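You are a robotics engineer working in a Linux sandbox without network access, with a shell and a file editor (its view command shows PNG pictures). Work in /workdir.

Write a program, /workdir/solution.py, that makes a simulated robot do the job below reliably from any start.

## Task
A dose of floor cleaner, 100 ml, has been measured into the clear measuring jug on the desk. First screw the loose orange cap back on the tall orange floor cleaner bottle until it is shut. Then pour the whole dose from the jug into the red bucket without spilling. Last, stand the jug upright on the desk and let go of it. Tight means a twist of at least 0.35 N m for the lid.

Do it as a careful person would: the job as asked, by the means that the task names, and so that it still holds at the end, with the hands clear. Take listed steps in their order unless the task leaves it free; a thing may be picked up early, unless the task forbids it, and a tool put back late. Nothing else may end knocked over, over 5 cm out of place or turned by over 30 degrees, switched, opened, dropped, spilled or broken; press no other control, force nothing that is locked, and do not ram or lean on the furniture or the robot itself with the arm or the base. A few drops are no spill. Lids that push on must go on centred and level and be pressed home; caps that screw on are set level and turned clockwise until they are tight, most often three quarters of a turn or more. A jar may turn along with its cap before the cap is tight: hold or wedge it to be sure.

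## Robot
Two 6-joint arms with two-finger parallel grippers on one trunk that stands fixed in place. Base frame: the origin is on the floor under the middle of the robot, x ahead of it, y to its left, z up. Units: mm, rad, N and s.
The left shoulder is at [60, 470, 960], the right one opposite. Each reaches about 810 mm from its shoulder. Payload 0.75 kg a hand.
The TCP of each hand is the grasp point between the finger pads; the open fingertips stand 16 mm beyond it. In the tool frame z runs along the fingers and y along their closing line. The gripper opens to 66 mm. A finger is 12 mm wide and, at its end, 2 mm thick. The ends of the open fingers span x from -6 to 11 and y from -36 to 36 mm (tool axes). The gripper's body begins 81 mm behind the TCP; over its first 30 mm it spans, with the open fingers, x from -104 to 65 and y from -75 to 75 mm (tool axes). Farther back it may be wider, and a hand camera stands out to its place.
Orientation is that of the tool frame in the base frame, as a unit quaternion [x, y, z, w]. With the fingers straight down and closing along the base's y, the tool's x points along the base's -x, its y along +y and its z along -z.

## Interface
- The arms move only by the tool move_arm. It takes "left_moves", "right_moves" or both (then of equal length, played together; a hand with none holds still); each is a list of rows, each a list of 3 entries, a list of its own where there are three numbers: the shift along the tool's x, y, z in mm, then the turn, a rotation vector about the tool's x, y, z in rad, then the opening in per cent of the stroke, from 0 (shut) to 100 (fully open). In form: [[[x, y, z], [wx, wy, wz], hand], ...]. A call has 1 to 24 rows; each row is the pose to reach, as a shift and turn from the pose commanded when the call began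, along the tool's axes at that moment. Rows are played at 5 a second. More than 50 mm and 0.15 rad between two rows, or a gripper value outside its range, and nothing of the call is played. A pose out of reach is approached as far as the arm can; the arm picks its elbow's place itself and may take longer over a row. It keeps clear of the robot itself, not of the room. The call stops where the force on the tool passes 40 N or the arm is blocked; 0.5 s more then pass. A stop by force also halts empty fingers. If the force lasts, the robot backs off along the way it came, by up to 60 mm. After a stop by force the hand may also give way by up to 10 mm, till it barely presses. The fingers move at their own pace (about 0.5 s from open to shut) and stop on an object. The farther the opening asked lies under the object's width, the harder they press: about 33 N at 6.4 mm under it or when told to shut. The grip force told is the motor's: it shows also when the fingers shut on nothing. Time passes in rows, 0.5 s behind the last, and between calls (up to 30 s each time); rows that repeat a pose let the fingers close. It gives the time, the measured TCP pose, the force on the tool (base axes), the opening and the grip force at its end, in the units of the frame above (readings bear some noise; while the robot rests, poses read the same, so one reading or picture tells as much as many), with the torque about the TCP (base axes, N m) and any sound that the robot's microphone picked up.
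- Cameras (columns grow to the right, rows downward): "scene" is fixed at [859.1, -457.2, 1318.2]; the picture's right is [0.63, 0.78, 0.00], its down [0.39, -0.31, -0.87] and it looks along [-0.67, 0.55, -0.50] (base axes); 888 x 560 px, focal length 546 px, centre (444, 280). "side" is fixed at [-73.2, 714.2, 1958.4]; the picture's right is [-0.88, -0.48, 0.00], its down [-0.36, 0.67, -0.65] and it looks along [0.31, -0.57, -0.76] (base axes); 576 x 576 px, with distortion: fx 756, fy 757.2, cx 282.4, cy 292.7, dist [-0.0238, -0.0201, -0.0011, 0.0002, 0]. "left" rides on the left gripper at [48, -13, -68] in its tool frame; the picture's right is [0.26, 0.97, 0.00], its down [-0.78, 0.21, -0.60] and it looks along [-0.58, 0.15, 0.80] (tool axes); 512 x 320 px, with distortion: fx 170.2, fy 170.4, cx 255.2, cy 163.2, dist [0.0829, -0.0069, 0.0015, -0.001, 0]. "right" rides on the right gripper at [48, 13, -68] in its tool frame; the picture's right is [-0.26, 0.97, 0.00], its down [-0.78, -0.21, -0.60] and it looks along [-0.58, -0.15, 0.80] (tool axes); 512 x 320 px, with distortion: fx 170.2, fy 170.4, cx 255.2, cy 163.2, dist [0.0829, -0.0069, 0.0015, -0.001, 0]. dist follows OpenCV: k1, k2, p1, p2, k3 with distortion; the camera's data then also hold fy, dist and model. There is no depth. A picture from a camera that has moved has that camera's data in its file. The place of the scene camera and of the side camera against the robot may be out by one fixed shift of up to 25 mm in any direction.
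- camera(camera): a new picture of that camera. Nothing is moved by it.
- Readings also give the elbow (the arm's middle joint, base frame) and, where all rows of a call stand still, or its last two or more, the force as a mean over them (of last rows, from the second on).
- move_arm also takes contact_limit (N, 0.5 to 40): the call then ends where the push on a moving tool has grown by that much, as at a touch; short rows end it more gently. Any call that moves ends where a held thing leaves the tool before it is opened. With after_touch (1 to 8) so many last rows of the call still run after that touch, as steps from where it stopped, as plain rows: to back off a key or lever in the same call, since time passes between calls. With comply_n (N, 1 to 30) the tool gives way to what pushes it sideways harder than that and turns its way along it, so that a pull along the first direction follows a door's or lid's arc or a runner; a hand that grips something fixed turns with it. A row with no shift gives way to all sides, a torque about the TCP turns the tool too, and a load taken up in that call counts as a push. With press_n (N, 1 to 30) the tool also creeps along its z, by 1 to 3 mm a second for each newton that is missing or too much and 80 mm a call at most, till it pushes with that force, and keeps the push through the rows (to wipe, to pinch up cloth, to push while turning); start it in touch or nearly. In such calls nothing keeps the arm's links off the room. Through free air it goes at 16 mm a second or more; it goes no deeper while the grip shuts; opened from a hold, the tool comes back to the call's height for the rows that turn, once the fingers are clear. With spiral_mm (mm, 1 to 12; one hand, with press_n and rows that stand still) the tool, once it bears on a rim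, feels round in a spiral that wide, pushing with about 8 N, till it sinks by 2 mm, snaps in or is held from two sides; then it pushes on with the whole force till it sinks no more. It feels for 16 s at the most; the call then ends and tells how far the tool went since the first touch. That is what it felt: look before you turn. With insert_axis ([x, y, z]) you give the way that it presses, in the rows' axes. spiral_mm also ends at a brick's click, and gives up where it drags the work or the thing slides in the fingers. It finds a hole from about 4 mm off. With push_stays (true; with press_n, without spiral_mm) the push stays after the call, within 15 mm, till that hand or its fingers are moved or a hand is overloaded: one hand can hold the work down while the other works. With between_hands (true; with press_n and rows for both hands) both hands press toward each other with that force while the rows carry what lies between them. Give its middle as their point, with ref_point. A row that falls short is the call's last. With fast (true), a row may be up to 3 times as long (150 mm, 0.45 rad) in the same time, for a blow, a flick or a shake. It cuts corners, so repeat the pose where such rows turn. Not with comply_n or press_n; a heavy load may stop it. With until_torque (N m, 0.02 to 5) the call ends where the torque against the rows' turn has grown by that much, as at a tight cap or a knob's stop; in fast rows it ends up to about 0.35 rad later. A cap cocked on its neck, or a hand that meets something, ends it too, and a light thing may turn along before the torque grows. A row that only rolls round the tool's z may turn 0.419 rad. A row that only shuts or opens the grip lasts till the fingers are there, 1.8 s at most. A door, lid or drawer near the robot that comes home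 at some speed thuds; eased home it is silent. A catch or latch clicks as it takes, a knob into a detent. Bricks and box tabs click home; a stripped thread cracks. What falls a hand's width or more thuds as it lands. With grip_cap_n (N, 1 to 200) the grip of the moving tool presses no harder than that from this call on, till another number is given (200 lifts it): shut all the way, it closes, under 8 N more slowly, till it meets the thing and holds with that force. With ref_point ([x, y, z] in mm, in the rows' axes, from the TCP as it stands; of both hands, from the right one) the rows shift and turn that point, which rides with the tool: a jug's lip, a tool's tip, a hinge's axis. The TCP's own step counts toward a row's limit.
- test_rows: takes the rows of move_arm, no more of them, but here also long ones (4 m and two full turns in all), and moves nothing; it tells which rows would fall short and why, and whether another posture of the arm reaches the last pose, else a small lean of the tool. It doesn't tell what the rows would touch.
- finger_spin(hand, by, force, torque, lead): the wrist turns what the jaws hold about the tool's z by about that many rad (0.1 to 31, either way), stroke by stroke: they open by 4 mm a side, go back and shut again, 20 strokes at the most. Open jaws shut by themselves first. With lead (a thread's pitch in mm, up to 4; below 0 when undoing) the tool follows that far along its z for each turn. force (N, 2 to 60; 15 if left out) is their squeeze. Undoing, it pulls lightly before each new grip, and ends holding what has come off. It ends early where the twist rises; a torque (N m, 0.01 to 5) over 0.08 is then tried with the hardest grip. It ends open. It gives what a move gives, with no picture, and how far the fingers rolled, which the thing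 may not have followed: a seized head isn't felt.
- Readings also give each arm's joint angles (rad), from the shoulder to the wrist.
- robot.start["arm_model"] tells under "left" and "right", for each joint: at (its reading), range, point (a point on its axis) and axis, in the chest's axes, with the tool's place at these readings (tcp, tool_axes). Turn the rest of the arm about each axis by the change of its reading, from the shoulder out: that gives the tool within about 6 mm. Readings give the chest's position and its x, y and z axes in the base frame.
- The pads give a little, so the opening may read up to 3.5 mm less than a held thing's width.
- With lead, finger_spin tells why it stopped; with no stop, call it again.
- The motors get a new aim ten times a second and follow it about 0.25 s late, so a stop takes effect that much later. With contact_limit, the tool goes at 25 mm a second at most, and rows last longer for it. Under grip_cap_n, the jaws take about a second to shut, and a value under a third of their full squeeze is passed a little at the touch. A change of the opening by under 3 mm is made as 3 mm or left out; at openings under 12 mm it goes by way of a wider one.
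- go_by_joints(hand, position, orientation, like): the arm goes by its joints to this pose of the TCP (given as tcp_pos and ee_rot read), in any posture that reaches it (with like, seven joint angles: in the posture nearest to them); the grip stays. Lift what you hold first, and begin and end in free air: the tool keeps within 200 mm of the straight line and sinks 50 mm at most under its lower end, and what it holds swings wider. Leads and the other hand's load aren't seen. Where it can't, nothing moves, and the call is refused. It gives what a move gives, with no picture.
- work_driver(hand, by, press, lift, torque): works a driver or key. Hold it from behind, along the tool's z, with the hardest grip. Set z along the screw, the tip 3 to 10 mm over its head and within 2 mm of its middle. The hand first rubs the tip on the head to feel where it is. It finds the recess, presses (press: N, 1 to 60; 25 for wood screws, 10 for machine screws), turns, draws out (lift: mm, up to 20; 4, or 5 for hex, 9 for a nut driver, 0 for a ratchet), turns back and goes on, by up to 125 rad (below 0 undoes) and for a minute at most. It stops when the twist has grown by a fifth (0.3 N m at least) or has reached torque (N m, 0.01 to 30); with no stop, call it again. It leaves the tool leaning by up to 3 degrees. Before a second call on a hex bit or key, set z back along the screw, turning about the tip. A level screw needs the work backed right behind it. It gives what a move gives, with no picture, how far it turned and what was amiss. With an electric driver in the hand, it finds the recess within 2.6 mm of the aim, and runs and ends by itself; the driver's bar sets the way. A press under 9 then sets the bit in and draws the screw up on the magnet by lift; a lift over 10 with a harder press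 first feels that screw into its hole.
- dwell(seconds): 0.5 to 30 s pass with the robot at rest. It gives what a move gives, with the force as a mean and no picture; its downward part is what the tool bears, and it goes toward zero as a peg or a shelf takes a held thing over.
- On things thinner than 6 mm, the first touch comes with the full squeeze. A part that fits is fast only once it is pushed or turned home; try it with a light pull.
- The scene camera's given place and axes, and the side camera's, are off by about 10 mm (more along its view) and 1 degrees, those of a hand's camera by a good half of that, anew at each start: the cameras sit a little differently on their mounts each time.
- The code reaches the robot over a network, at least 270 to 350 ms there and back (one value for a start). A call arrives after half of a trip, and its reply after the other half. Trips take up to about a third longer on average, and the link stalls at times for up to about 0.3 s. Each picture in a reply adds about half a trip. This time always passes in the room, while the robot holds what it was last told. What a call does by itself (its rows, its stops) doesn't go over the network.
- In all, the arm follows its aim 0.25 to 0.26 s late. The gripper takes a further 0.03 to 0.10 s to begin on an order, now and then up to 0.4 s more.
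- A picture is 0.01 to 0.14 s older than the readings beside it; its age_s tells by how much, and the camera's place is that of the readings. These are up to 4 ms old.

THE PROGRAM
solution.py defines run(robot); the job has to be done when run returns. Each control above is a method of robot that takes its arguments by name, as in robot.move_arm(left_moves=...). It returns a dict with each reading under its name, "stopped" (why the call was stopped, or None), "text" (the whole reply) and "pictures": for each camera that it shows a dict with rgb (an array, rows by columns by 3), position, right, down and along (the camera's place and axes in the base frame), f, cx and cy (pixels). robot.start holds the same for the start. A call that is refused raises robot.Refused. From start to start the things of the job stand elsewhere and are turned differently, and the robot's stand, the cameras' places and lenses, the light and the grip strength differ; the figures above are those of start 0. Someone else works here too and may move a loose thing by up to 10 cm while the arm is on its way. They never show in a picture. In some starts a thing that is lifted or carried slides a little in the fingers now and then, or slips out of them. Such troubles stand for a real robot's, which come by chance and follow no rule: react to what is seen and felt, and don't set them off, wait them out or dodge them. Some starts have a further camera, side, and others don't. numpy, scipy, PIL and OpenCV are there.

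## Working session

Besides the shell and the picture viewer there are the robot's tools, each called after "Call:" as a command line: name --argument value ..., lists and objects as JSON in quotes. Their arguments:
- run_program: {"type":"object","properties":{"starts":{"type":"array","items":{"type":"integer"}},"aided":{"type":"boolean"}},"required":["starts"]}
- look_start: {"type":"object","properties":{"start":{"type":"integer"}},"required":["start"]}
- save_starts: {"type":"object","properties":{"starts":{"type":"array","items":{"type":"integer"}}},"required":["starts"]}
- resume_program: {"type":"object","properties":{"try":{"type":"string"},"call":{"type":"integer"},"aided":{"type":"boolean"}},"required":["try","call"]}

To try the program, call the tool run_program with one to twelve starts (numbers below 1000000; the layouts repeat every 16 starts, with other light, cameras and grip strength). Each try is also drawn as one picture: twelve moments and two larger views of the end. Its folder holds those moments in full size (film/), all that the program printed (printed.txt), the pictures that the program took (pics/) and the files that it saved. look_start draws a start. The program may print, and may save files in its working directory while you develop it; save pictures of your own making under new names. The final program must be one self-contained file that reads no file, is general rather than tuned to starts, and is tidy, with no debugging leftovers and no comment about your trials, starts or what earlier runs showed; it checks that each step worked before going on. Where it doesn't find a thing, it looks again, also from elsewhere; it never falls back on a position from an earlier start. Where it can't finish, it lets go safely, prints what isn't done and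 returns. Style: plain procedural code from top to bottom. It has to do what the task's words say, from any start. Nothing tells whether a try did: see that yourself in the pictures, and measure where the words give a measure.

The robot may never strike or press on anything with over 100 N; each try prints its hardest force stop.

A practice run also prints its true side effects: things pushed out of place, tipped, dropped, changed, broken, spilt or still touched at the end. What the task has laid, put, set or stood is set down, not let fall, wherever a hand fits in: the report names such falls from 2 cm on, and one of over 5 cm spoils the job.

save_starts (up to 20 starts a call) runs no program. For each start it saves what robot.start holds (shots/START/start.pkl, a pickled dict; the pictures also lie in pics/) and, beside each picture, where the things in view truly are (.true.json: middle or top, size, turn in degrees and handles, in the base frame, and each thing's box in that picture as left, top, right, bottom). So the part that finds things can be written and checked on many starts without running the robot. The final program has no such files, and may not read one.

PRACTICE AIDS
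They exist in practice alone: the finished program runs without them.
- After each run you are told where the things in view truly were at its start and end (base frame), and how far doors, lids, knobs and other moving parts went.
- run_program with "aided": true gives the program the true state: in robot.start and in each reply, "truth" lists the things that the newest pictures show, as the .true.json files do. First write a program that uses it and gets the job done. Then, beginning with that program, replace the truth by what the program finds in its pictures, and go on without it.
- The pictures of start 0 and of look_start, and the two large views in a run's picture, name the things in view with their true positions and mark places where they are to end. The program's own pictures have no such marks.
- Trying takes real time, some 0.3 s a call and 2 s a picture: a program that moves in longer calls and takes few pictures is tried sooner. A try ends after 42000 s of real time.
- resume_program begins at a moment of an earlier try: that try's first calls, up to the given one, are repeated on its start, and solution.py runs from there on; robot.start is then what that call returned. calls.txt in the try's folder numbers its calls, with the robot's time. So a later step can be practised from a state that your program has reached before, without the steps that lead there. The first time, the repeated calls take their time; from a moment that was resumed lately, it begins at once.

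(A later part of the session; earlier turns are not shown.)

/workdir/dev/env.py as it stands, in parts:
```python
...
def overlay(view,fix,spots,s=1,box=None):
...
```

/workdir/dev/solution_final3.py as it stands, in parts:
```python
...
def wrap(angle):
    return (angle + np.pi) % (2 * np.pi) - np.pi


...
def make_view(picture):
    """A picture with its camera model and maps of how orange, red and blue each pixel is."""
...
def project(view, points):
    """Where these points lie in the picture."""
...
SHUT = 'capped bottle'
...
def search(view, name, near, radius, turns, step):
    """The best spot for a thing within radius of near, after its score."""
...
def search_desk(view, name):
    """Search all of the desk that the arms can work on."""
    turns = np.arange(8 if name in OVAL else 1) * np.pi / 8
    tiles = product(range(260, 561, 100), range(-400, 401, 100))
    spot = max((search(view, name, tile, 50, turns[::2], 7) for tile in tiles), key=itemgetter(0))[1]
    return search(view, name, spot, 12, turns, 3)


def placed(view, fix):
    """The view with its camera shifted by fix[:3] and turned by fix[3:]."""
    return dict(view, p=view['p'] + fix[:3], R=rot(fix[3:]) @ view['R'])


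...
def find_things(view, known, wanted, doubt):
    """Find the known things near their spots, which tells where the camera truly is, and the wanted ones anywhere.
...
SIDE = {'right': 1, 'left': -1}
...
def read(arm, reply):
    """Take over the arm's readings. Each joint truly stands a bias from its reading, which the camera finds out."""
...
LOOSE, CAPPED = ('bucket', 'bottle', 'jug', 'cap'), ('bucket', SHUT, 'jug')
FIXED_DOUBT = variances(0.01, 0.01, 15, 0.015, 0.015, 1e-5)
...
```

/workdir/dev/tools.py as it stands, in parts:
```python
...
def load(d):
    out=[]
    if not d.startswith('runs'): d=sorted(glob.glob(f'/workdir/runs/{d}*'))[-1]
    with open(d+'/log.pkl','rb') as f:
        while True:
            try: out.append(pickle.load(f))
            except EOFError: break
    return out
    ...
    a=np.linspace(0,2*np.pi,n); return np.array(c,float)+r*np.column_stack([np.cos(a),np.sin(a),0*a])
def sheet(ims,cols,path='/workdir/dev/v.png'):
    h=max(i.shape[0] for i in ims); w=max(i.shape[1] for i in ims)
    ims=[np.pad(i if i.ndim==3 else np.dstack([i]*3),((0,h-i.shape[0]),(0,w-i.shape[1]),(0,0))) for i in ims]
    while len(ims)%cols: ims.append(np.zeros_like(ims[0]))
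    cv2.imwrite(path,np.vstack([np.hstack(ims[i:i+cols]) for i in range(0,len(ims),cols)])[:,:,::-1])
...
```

```bash
cd /workdir && cp dev/solution_final3.py solution.py && cat > dev/looks.py <<'EOF'
exec(open('/workdir/dev/env.py').read())
def looks(run):
    out=[]
    with open(f'/workdir/runs/{run}/looks.pkl','rb') as f:
        while True:
            try: out.append(pickle.load(f))
            except EOFError: return out
def view_of_look(c):
    v=make_view(dict(rgb=c['rgb'],right=[1,0,0],down=[0,1,0],along=[0,0,1],position=[0,0,0],f=1,cx=0,cy=0))
    return dict(v,**c['cam'],clear=c['clear'].astype(np.float32))
def verbose(c,**kw):
    global fit
    _fit=fit
    def fit(*a):
        r=_fit(*a); print('    ',{k[:6]:np.round(v,2).tolist() for k,v in r[3].items()},np.round(r[0]*[1,1,1,57,57,57],1)); return r
    try: return find_things(view_of_look(c),kw.get('known',c['known']),c['wanted'],kw.get('doubt',c['doubt']))
    finally: fit=_fit
def panel(c,fix=None,spots=None):
    v=view_of_look(c); fix=c['out'][0] if fix is None else fix
    sp=dict(c['known']); sp.update(c['out'][2] if spots is None else spots)
    im=overlay(v,fix,sp); im=(im*(0.55+0.45*v['clear'][...,None])).astype(np.uint8); return im
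EOF
ls runs/056_start8013; cat > /tmp/a.py <<'EOF'
exec(open('/workdir/dev/looks.py').read())
L=looks('056_start8013'); ims=[]
for k in (1,2,3,4,5,8,11,13):
    c=L[k-1]; print(k,{n[:6]:np.round(v*[1,1,57]).tolist() for n,v in c['known'].items()},c['wanted'],list(c['out'][2]),np.round(np.sqrt(np.diag(c['doubt']))*[1,1,1,57,57,57],1))
    if k in (1,8,11): verbose(c)
    im=panel(c); cv2.putText(im,str(k),(3,310),0,.7,(255,255,0),2); ims.append(im)
ims.append(ims[0]*0)
cv2.imwrite('/workdir/dev/v.png',np.vstack([np.hstack(ims[i:i+3]) for i in (0,3,6)])[...,::-1])
EOF
python3 /tmp/a.py
```

```text
calls.txt
film
film.png
log.pkl
looks.pkl
pics
printed.txt
solution.py
1 {'bucket': [332.0, 191.0, 4.0], 'capped': [359.0, -195.0, -1.0], 'jug': [305.0, -20.0, 1.0]} [] ['bucket', 'jug'] [21.1 21.1  4.8  2.   2.   2.1]
     {'bucket': [0.27, 0.21], 'capped': [1.0, 0.23], 'jug': [1.0, 0.88]} [ 5.5  5.1  0.3 -0.9  1.9  0.3]
     {'bucket': [0.27, 0.22], 'jug': [1.0, 0.89]} [ 5.2 -3.   0.4 -0.2  2.3 -0.3]
     {'bucket': [0.26, 0.21], 'capped': [1.0, 0.13], 'jug': [1.0, 0.89]} [ 6.8 -3.   0.5 -0.2  2.3 -0.1]
     {'bucket': [0.27, 0.22], 'jug': [1.0, 0.89]} [ 5.2 -3.   0.4 -0.2  2.3 -0.3]
     {'bucket': [0.27, 0.21], 'capped': [1.0, 0.25], 'jug': [1.0, 0.89]} [ 5.3 13.4 -0.4 -1.5  1.9  0.2]
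     {'bucket': [0.27, 0.22], 'jug': [1.0, 0.89]} [ 5.2 -3.   0.4 -0.2  2.3 -0.3]
     {'bucket': [0.27, 0.21], 'capped': [1.0, 0.26], 'jug': [1.0, 0.88]} [ 6.1  2.9  0.2 -0.7  2.1  0.1]
     {'bucket': [0.27, 0.22], 'jug': [1.0, 0.89]} [ 5.2 -3.1  0.4 -0.2  2.3 -0.3]
     {'bucket': [0.26, 0.21], 'capped': [1.0, 0.27], 'jug': [1.0, 0.89]} [ 5.3 13.1  0.1 -1.6  1.8  0.3]
     {'bucket': [0.27, 0.22], 'jug': [1.0, 0.89]} [ 5.2 -3.1  0.4 -0.2  2.3 -0.3]
2 {'bucket': [323.0, 193.0, 5.0], 'capped': [350.0, -193.0, -1.0], 'jug': [295.0, -19.0, 2.0]} [] ['bucket', 'jug'] [6.4 6.6 3.8 0.9 0.7 1.2]
3 {'bucket': [324.0, 193.0, 6.0], 'capped': [350.0, -193.0, -1.0], 'jug': [296.0, -19.0, 2.0]} [] ['bucket', 'jug'] [5.8 5.5 3.3 0.6 0.6 0.8]
4 {'bucket': [324.0, 193.0, 4.0], 'capped': [351.0, -193.0, -1.0], 'jug': [296.0, -18.0, 2.0]} [] ['bucket', 'jug'] [5.4 5.2 2.9 0.5 0.6 0.8]
5 {'bucket': [325.0, 193.0, 3.0], 'jug': [298.0, -18.0, 2.0]} ['capped bottle'] ['bucket', 'jug', 'capped bottle'] [5.7 5.1 3.1 0.5 0.6 0.7]
8 {'bucket': [324.0, 189.0, 9.0], 'capped': [364.0, -204.0, 75.0], 'jug': [294.0, -24.0, 1.0]} [] [] [6.2 2.9 3.6 0.9 0.6 0.9]
     {'bucket': [0.0, 0.0], 'capped': [0.64, 0.22], 'jug': [0.0, 0.0]} [-3.1 -1.7  4.7 -0.9 -0.1 -0.2]
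     {'capped': [0.64, 0.22], 'jug': [0.0, 0.0]} [-3.1 -1.7  4.7 -0.9 -0.1 -0.2]
     {'capped': [0.64, 0.22]} [-3.1 -1.7  4.7 -0.9 -0.1 -0.2]
11 {'bucket': [329.0, 195.0, -1.0], 'capped': [386.0, -196.0, 150.0], 'jug': [303.0, -14.0, 1.0]} [] ['bucket', 'jug'] [3.9 3.1 2.7 0.8 0.8 0.9]
     {'bucket': [0.42, 0.36], 'capped': [0.15, 0.01], 'jug': [1.0, 0.68]} [ 2.  -0.1 -2.7  0.4  0.1  0.9]
     {'bucket': [0.42, 0.36], 'jug': [1.0, 0.67]} [ 2.1 -0.3 -2.7  0.3  0.1  1.1]
13 {'bucket': [333.0, 196.0, -2.0], 'capped': [379.0, -200.0, 143.0], 'jug': [302.0, -15.0, 0.0]} [] ['capped bottle'] [5.2 2.5 3.3 0.8 0.5 0.8]
```

View /workdir/dev/v.png

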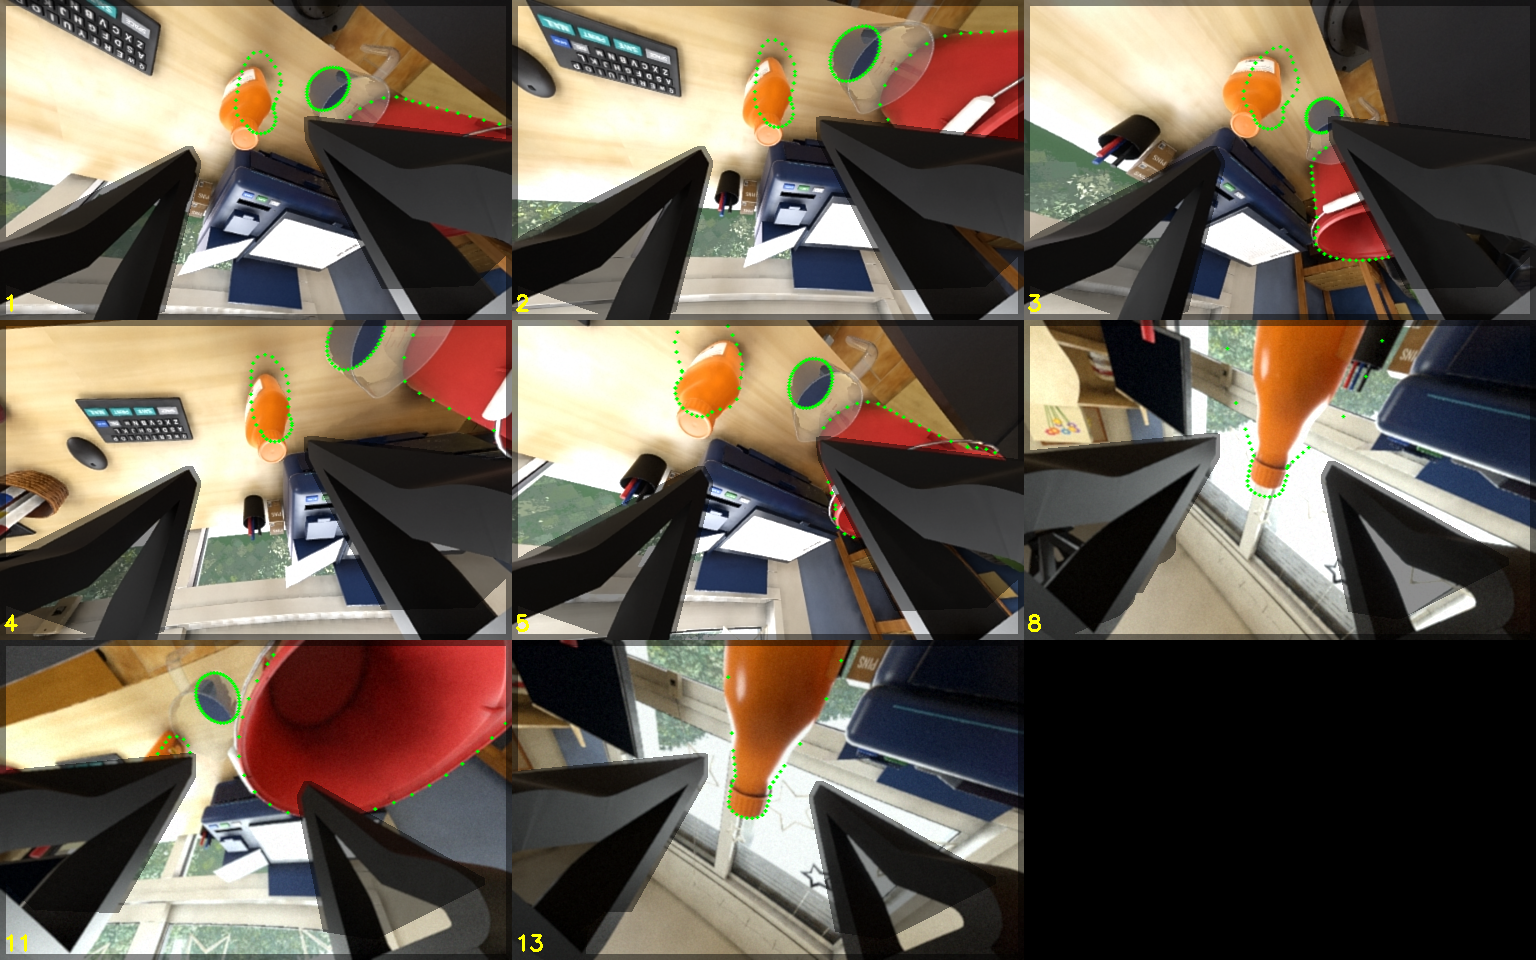

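```bash
cd /workdir && cat > /tmp/a.py <<'EOF'
exec(open('/workdir/dev/looks.py').read())
run='056_start8013'; L=load(run); ims=[]
_fit=fit
def fit(*a):
    r=_fit(*a); print('    ',{k[:6]:(np.round(a[1][k]*[1,1,57]).tolist(),np.round(r[2][k]*[1,1,57]).tolist(),np.round(v,2).tolist()) for k,v in r[3].items() if k==SHUT},np.round(r[0]*[1,1,1,57,57,57],1)); return r
n=0
for i,(nm,kw,o) in enumerate(L):
    if nm=='camera' and kw['camera'] in('scene','side') and n<2:
        n+=1; cam=kw['camera']; v=make_view(o['pictures'][cam]); print(i,cam)
        fix,_,sp=find_things(v,{},CAPPED,FIXED_DOUBT)
        c=project(placed(v,fix),np.array([392,-194,850.])).astype(int); box=(c[0]-90,c[1]-90,c[0]+90,c[1]+90)
        ims+=[overlay(v,fix,sp,2,box),big(cv2.cvtColor((v['labelled']*255).astype(np.uint8),cv2.COLOR_GRAY2RGB)[box[1]:box[3],box[0]:box[2]],2)]
c=looks(run)[4]; v=view_of_look(c); print('look5'); find_things(v,c['known'],c['wanted'],c['doubt'])
box=(110,0,290,180)
row=[overlay(v,c['out'][0],{},2,box),big(cv2.cvtColor((v['labelled']*255).astype(np.uint8),cv2.COLOR_GRAY2RGB)[box[1]:box[3],box[0]:box[2]],2)]
for t in range(8): print(t, [np.round(x,2) for x in search(placed(v,c['out'][0]),SHUT,(380,-200),50,[t*np.pi/8],3)])
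r=_fit(v,{**c['known'],SHUT:np.array([386,-196,2.55])},c['known'],c['doubt'],np.zeros(6)); print(r[2],r[3])
row+=[overlay(v,r[0],r[2],2,box)]
while len(ims)<4: ims.append(row[0]*0)
cv2.imwrite('/workdir/dev/v.png',np.vstack([np.hstack(ims),np.hstack(row+[row[0]*0])])[...,::-1])
EOF
python3 /tmp/a.py
```

```text
3 side
     {'capped': ([387.0, -208.0, 157.0], [385.0, -207.0, 148.0], [1.0, 0.94])} [ 0.   0.  -6.8 -0.1  0.3 -0. ]
4 scene
     {'capped': ([362.0, -183.0, 0.0], [363.0, -201.0, -1.0], [1.0, 0.45])} [ 0.   0.   8.1 -1.3  0.1  0. ]
look5
     {'capped': ([352.0, -204.0, 45.0], [356.0, -206.0, 57.0], [0.85, 0.39])} [ 0.2  2.   0.4  0.1  0.6 -0.3]
0 [np.float32(0.44), array([ 351., -205.,    0.])]
1 [np.float32(0.48), array([ 351.  , -199.  ,    0.39])]
2 [np.float32(0.58), array([ 351.  , -205.  ,    0.79])]
3 [np.float32(0.45), array([ 357.  , -205.  ,    1.18])]
4 [np.float32(0.37), array([ 351.  , -205.  ,    1.57])]
5 [np.float32(0.31), array([ 360.  , -196.  ,    1.96])]
6 [np.float32(0.34), array([ 372.  , -199.  ,    2.36])]
7 [np.float32(0.44), array([ 378.  , -199.  ,    2.75])]
{'bucket': array([324.93, 193.25,   0.06]), 'jug': array([297.84, -17.69,   0.03]), 'capped bottle': array([ 381.61, -199.14,    2.61])} {'bucket': (np.float64(0.5223240362149533), np.float64(0.34579439252336447)), 'jug': (np.float64(1.0), np.float64(0.8111111111111111)), 'capped bottle': (np.float64(1.0), np.float64(0.6))}
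```

View /workdir/dev/v.png

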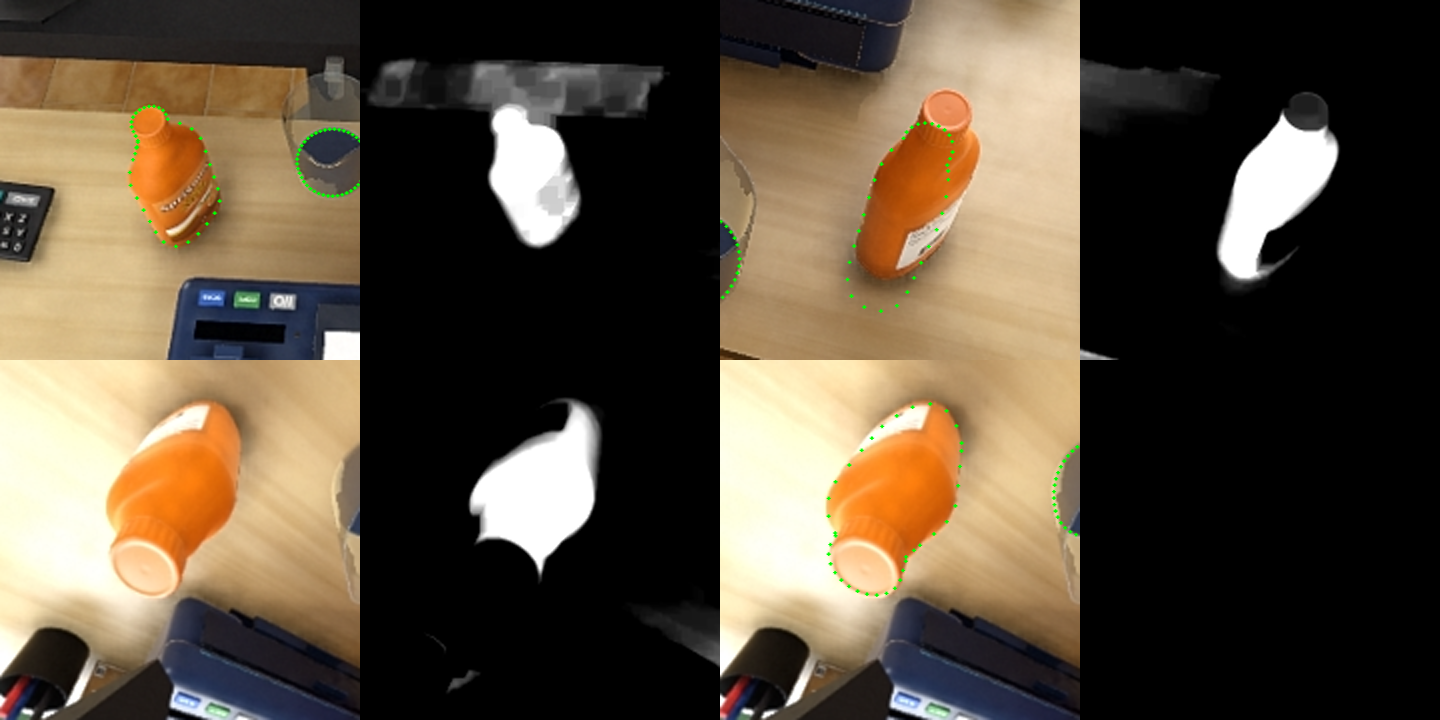

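```bash
cd /workdir && ls -la dev/cases | head -30; ls dev; ls runs | sed 's/_start.*//' | uniq -c | tr '\n' ' '; echo; ls runs/*/log.pkl | sed 's/_start.*//;s/runs.//' | uniq -c | tr '\n' ' '; ls runs/055_start8013/film | head -5; ls shots | tr '\n' ' '; du -sh runs; df -h . | tail -1
```

```text
total 214896
drwxr-xr-x  2 agent agent     4096 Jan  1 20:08 .
drwxr-xr-x 17 agent agent     4096 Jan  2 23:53 ..
-rw-r--r--  1 agent agent 36343236 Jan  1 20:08 019_start1.pkl
-rw-r--r--  1 agent agent 59497727 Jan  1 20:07 032_start2.pkl
-rw-r--r--  1 agent agent 35009696 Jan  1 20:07 032_start3.pkl
-rw-r--r--  1 agent agent 50206238 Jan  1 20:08 032_start4.pkl
-rw-r--r--  1 agent agent 38978946 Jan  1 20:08 032_start5.pkl
base.py
build.sh
burnt.py
calib.py
cases
cases.py
db.py
db2.py
dosetest.py
dumplook.py
e1.py
e10.py
e11.py
e12.py
e13.py
e14.py
e15.py
e16.py
e17.py
e18.py
e2.py
e3.py
e4.py
e5.py
e6.py
e7.py
e8.py
e9.py
empt.pkl
empt.py
empt2.py
env.py
feels
feelshow.py
fing.py
headtest.py
hook_feels.py
hook_necks.py
hook_rims.py
hook_stand.py
inhand.py
lagdata.py
loctest.py
log.py
lookfail.py
looks.py
mot.py
moved.pkl
necks
necktest.py
pics.py
plantest.py
prof.py
reffix.py
rep.py
resume.py
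resume2.py
rims
rims2
rimtest.py
same.py
scene0.png
scene1.png
scene2.png
scene3.png
slides.py
solution_final1.py
solution_final2.py
solution_final3.py
src_039
src_ctx4
src_ctx6a
src_ctx7
src_ctx8
src_ctx9
src_final1
src_v2
src_v3
stand
stress.py
sub.py
survtest.py
tools.py
trace.py
twist.py
v.png
v2.png
vis0.py
vistest.py
wrap.py
      1 002       1 003       1 004       1 005       1 006       1 007       1 008       1 009       1 010       1 011       1 012       1 013       1 014       1 015       1 016       1 017       2 018       4 019       1 020       1 021       1 022       1 023       1 024       1 025       1 026       1 027       1 028       1 029       1 030       1 031       4 032       2 033       6 034       8 035       6 036       8 037       8 038       8 039       1 040       8 041      12 042       1 043       2 044       2 045       1 046       1 047       1 048      12 049      12 050       1 051       1 052       6 053      12 054       4 055       1 056 
      1 002       1 003       1 004       1 005       1 006       1 007       1 008       1 009       1 010       1 011       1 012       1 013       1 014       1 015       1 016       1 017       2 018       4 019       1 020       1 021       1 022       1 023       1 024       1 025       1 026       1 027       1 028       1 029       1 030       1 031       4 032       2 033       6 034       8 035       6 036       8 037       8 038       8 039       1 040       8 041       1 043       2 044       2 045       1 046       1 047       1 048      12 049       1 051       6 053       1 056 00_0s.png
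01_37s.png
02_80s.png
03_147s.png
04_228s.png
0 1 10 11 12 13 14 15 2 3 4 5 6 7 8 9 7.9G	runs
/dev/vda        252G   11G   71G  13% /
```

```bash
cd /workdir && cat > dev/survset.py <<'EOF'
# survey pictures of all later tries: (run, capped, {camera: file}, [right files], truth)
exec(open('/workdir/dev/env.py').read())
import os
def pic(path):
    d=json.load(open(path[:-4]+'.json')); d['rgb']=cv2.imread(path)[...,::-1].copy(); return d
def tool_of(d,hand):
    s=SIDE[hand]; C=np.array([[-.26*s,.97,0],[-.78,-.21*s,-.6],[-.58,-.15*s,.8]]).T
    u,_,vt=np.linalg.svd(np.column_stack([d['right'],d['down'],d['along']])@C.T); R=u@vt
    return np.array(d['position'])-R@[48,13*s,-68],R
def surveys(run):
    fs=sorted(glob.glob(run+'/pics/*.png')); cam=[f.split('_')[-1][:-4] for f in fs]; out=[]
    def high(f):
        d=json.load(open(f[:-4]+'.json')); return abs(tool_of(d,'right')[0][2]-1120)<14
    for i in range(4,len(fs)-2):
        if cam[i]=='scene' and cam[i+1]==cam[i+2]=='right' and high(fs[i+1]) and high(fs[i+2]):
            fixed={'scene':fs[i]}
            if cam[i-1]=='side' and int(os.path.basename(fs[i])[:3])-int(os.path.basename(fs[i-1])[:3])==1: fixed['side']=fs[i-1]
            j=i+1
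            while j<len(fs) and cam[j]=='right' and high(fs[j]): j+=1
            out.append((fixed,fs[i+1:j]))
    return out
if __name__=='__main__':
    S=[]
    for run in sorted(glob.glob('/workdir/runs/0[345]*')):
        n=int(os.path.basename(run)[:3])
        if n not in (34,35,36,37,38,39,41,42,49,50,53,54,55): continue
        s=surveys(run)
        if len(s)<3: continue
        print(os.path.basename(run)[:3]+'_'+run.split('start')[1],''.join(str(len(r)) for _,r in s),end='; ')
        S+=[(run,False,*s[0]),(run,True,*s[-2]),(run,True,*s[-1])]
    pickle.dump(S,open('/workdir/dev/survset.pkl','wb')); print(len(S))
EOF
python3 dev/survset.py
```

```text
034_11 222; 034_2 222222; 034_7 2222; 034_8 222; 034_9 222222; 035_0 2222; 035_10 2222; 035_12 2222; 035_13 22222; 035_14 2222777; 035_15 2222; 035_25 2222; 035_6 2222; 036_1 2222222; 036_14 22222222; 036_15 2222; 036_2 2222; 036_6 22222; 036_8 2222; 037_17 2227777; 037_18 222; 037_19 222; 037_20 2222; 037_21 222; 037_23 222; 037_27 2222; 037_30 2222; 038_17 2227777; 038_18 2222; 038_22 22222; 038_26 2222; 038_28 2222; 038_29 22222; 038_36 2222; 038_41 2222; 039_100 2222; 039_101 222; 039_102 22222; 039_103 222; 039_104 22222; 039_105 2222; 039_106 22222; 039_107 2222; 041_108 2222; 041_109 2222; 041_110 222; 041_111 2222; 041_112 2222; 041_113 222; 041_114 2222; 041_115 222; 042_5000 222222; 042_5001 2222; 042_5002 22222; 042_5003 2222; 042_5004 2222; 042_5005 22222; 042_5006 22222; 042_5007 22222222; 042_5008 2222; 042_5009 2222222; 042_5010 2222; 042_5011 222; 049_6000 2222; 049_6001 222; 049_6002 2222; 049_6003 222; 049_6004 2222; 049_6005 222; 049_6006 222222; 049_6007 222; 049_6008 2222; 049_6009 2222; 049_6010 2222; 049_6011 22222; 050_7004 2222222; 050_7005 22222; 050_7006 2222; 050_7007 22222; 050_7008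 2222; 050_7009 22227777; 050_7010 2222; 050_7011 222; 050_7012 2222; 050_7013 222; 050_7014 22222; 050_7015 222; 053_7004 22222; 053_7010 22222; 053_7012 2222; 053_7015 2227777; 053_7019 2222; 053_7020 2222; 054_8000 22222; 054_8001 2222; 054_8002 2222; 054_8003 222; 054_8004 2222; 054_8005 2222; 054_8006 22222; 054_8007 222; 054_8008 2222; 054_8009 22222; 054_8010 2222; 054_8011 22222; 055_8012 2222; 055_8013 22555522; 055_8014 2222; 055_8015 2222; 327
```

```bash
cd /workdir && cat > dev/multitest.py <<'EOF'
exec(open('/workdir/dev/survset.py').read().split("if __name__")[0])
from multiprocessing import Pool
cv2.setNumThreads(1)
S=pickle.load(open('/workdir/dev/survset.pkl','rb'))
S+=[('/workdir/runs/055_start8013',True,*s) for s in surveys('/workdir/runs/055_start8013')[2:6]]
def one(k):
    run,capped,fixed,_=S[k]; name=SHUT if capped else 'bottle'; out={}
    for cam,f in fixed.items():
        v=make_view(pic(f)); sc,sp=search_desk(v,name); rows=[]
        for s,c in [(sc,sp)]+[search(v,name,sp,42,[t*np.pi/8],3) for t in range(8)]:
            _,_,fs,sh=fit(v,{name:c},{},FIXED_DOUBT,np.zeros(6)); rows.append(np.r_[s,c,fs[name],sh[name]])
        out[cam]=np.array(rows)
    return run,capped,out
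if __name__=='__main__':
    t=time.time()
    with Pool(2) as p: R=p.map(one,range(len(S)),4)
    pickle.dump(R,open('/workdir/dev/multi.pkl','wb')); print(time.time()-t)
EOF
OMP_NUM_THREADS=1 OPENBLAS_NUM_THREADS=1 timeout 570 python3 dev/multitest.py
```

```text
121.48666715621948
```

```bash
cd /workdir && cat > /tmp/a.py <<'EOF'
exec(open('/workdir/dev/env.py').read())
R=pickle.load(open('/workdir/dev/multi.pkl','rb')); n=0; M={'scene':[],'side':[]}
f=lambda r:'%d,%d,%d m%.2f s%.2f'%(r[4],r[5],np.degrees(r[6])%180,r[8],r[0])
for run,capped,out in R:
    for cam,A in out.items():
        n+=1; b=A[A[:,8].argmax()]; a=A[0]; M[cam].append((a[8],b[8]))
        if np.hypot(*(a[4:6]-b[4:6]))>8 or abs(wrap(2*(a[6]-b[6])))>0.6:
            o=[f(B[B[:,8].argmax()]) for c,B in out.items() if c!=cam]
            print(run[-13:].replace('start',''),'C' if capped else 'L',cam,f(a),'->',f(b),'| other',o)
print(n,{c:np.percentile(m,[1,5,25,50],axis=0).round(2).tolist() for c,m in M.items()})
EOF
python3 /tmp/a.py
```

```text
s/035_12 C scene 478,-189,61 m0.47 s0.54 -> 522,-166,137 m0.80 s0.45 | other ['513,-147,139 m0.72 s0.74']
s/035_12 C scene 475,-189,59 m0.47 s0.52 -> 517,-161,137 m0.78 s0.43 | other ['510,-142,139 m0.73 s0.72']
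s/037_18 C scene 441,-199,32 m0.51 s0.49 -> 447,-258,48 m0.58 s0.43 | other ['425,41,118 m0.28 s0.31']
s/037_18 C side 424,40,60 m0.18 s0.33 -> 425,41,118 m0.28 s0.31 | other ['447,-258,48 m0.58 s0.43']
s/037_18 C scene 441,-198,32 m0.50 s0.48 -> 445,-258,46 m0.54 s0.42 | other ['426,41,20 m0.27 s0.30']
s/037_18 C side 424,41,79 m0.19 s0.33 -> 426,41,20 m0.27 s0.30 | other ['445,-258,46 m0.54 s0.42']
/039_101 L side 410,-103,177 m0.78 s0.54 -> 409,-100,142 m0.81 s0.46 | other ['434,-100,146 m0.96 s0.82']
/039_102 C scene 454,-122,168 m0.94 s0.92 -> 455,-132,169 m0.98 s0.39 | other ['445,-122,160 m0.93 s0.83']
/039_106 C scene 464,-134,162 m0.80 s0.61 -> 467,-123,164 m0.93 s0.50 | other []
/041_108 L side 537,-137,165 m0.49 s0.47 -> 539,-133,136 m0.57 s0.41 | other ['557,-158,60 m0.99 s0.90']
/041_108 C side 515,-141,101 m0.37 s0.45 -> 527,-129,133 m0.40 s0.39 | other ['541,-147,141 m0.98 s0.36']
/041_109 L side 402,-196,49 m0.94 s0.84 -> 392,-185,45 m0.95 s0.67 | other ['402,-195,37 m1.00 s0.91']
/041_109 C side 381,-174,145 m0.53 s0.69 -> 387,-183,147 m0.68 s0.57 | other ['379,-180,151 m0.94 s0.37']
/041_114 C side 475,-97,166 m0.82 s0.84 -> 481,-109,22 m0.85 s0.77 | other ['476,-90,169 m1.00 s0.76']
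049_6006 C scene 411,-136,153 m0.90 s0.82 -> 402,-142,153 m0.90 s0.35 | other ['367,-164,152 m0.75 s0.69']
049_6011 C scene 445,-111,170 m0.68 s0.69 -> 444,-100,171 m0.82 s0.52 | other ['438,-142,171 m0.93 s0.89']
050_7004 C side 569,-225,160 m0.72 s0.76 -> 557,-213,158 m0.76 s0.75 | other ['528,-176,153 m1.00 s0.98']
053_7020 C scene 532,-148,131 m0.98 s0.98 -> 514,-163,130 m1.00 s0.45 | other ['489,-129,131 m0.70 s0.58']
053_7020 C side 494,-136,130 m0.69 s0.75 -> 489,-129,131 m0.70 s0.58 | other ['514,-163,130 m1.00 s0.45']
053_7020 C side 477,-123,141 m0.56 s0.73 -> 485,-131,135 m0.73 s0.57 | other ['526,-145,132 m0.96 s0.99']
054_8002 C scene 452,-46,169 m0.86 s0.63 -> 453,-54,169 m0.88 s0.33 | other ['465,-76,172 m0.71 s0.59']
054_8005 C side 391,-79,135 m0.51 s0.72 -> 410,-97,138 m0.68 s0.55 | other ['409,-109,140 m1.00 s0.98']
054_8006 C side 374,-83,154 m0.43 s0.61 -> 407,-111,157 m0.59 s0.49 | other ['394,-121,160 m0.90 s0.84']
054_8010 C side 422,-115,121 m0.54 s0.64 -> 448,-137,156 m0.62 s0.63 | other ['459,-135,158 m1.00 s0.42']
054_8011 C side 463,-125,169 m0.92 s0.83 -> 464,-116,172 m0.97 s0.55 | other ['461,-138,169 m0.91 s0.33']
055_8014 C scene 416,-50,147 m0.82 s0.74 -> 416,-59,147 m0.84 s0.51 | other ['427,-65,146 m0.87 s0.63']
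055_8013 C scene 358,-191,1 m0.48 s0.50 -> 389,-195,148 m0.92 s0.48 | other ['384,-211,147 m0.95 s0.41']
055_8013 C scene 357,-189,7 m0.49 s0.50 -> 388,-195,148 m0.92 s0.48 | other ['384,-213,148 m0.96 s0.41']
055_8013 C scene 360,-188,8 m0.45 s0.50 -> 390,-195,148 m0.91 s0.39 | other ['380,-213,144 m0.94 s0.41']
055_8013 C scene 354,-188,174 m0.49 s0.49 -> 389,-194,146 m0.91 s0.49 | other ['380,-216,141 m0.96 s0.41']
650 {'scene': [[0.48, 0.79], [0.81, 0.84], [0.93, 0.94], [0.98, 0.98]], 'side': [[0.37, 0.39], [0.61, 0.62], [0.81, 0.81], [0.92, 0.93]]}
```

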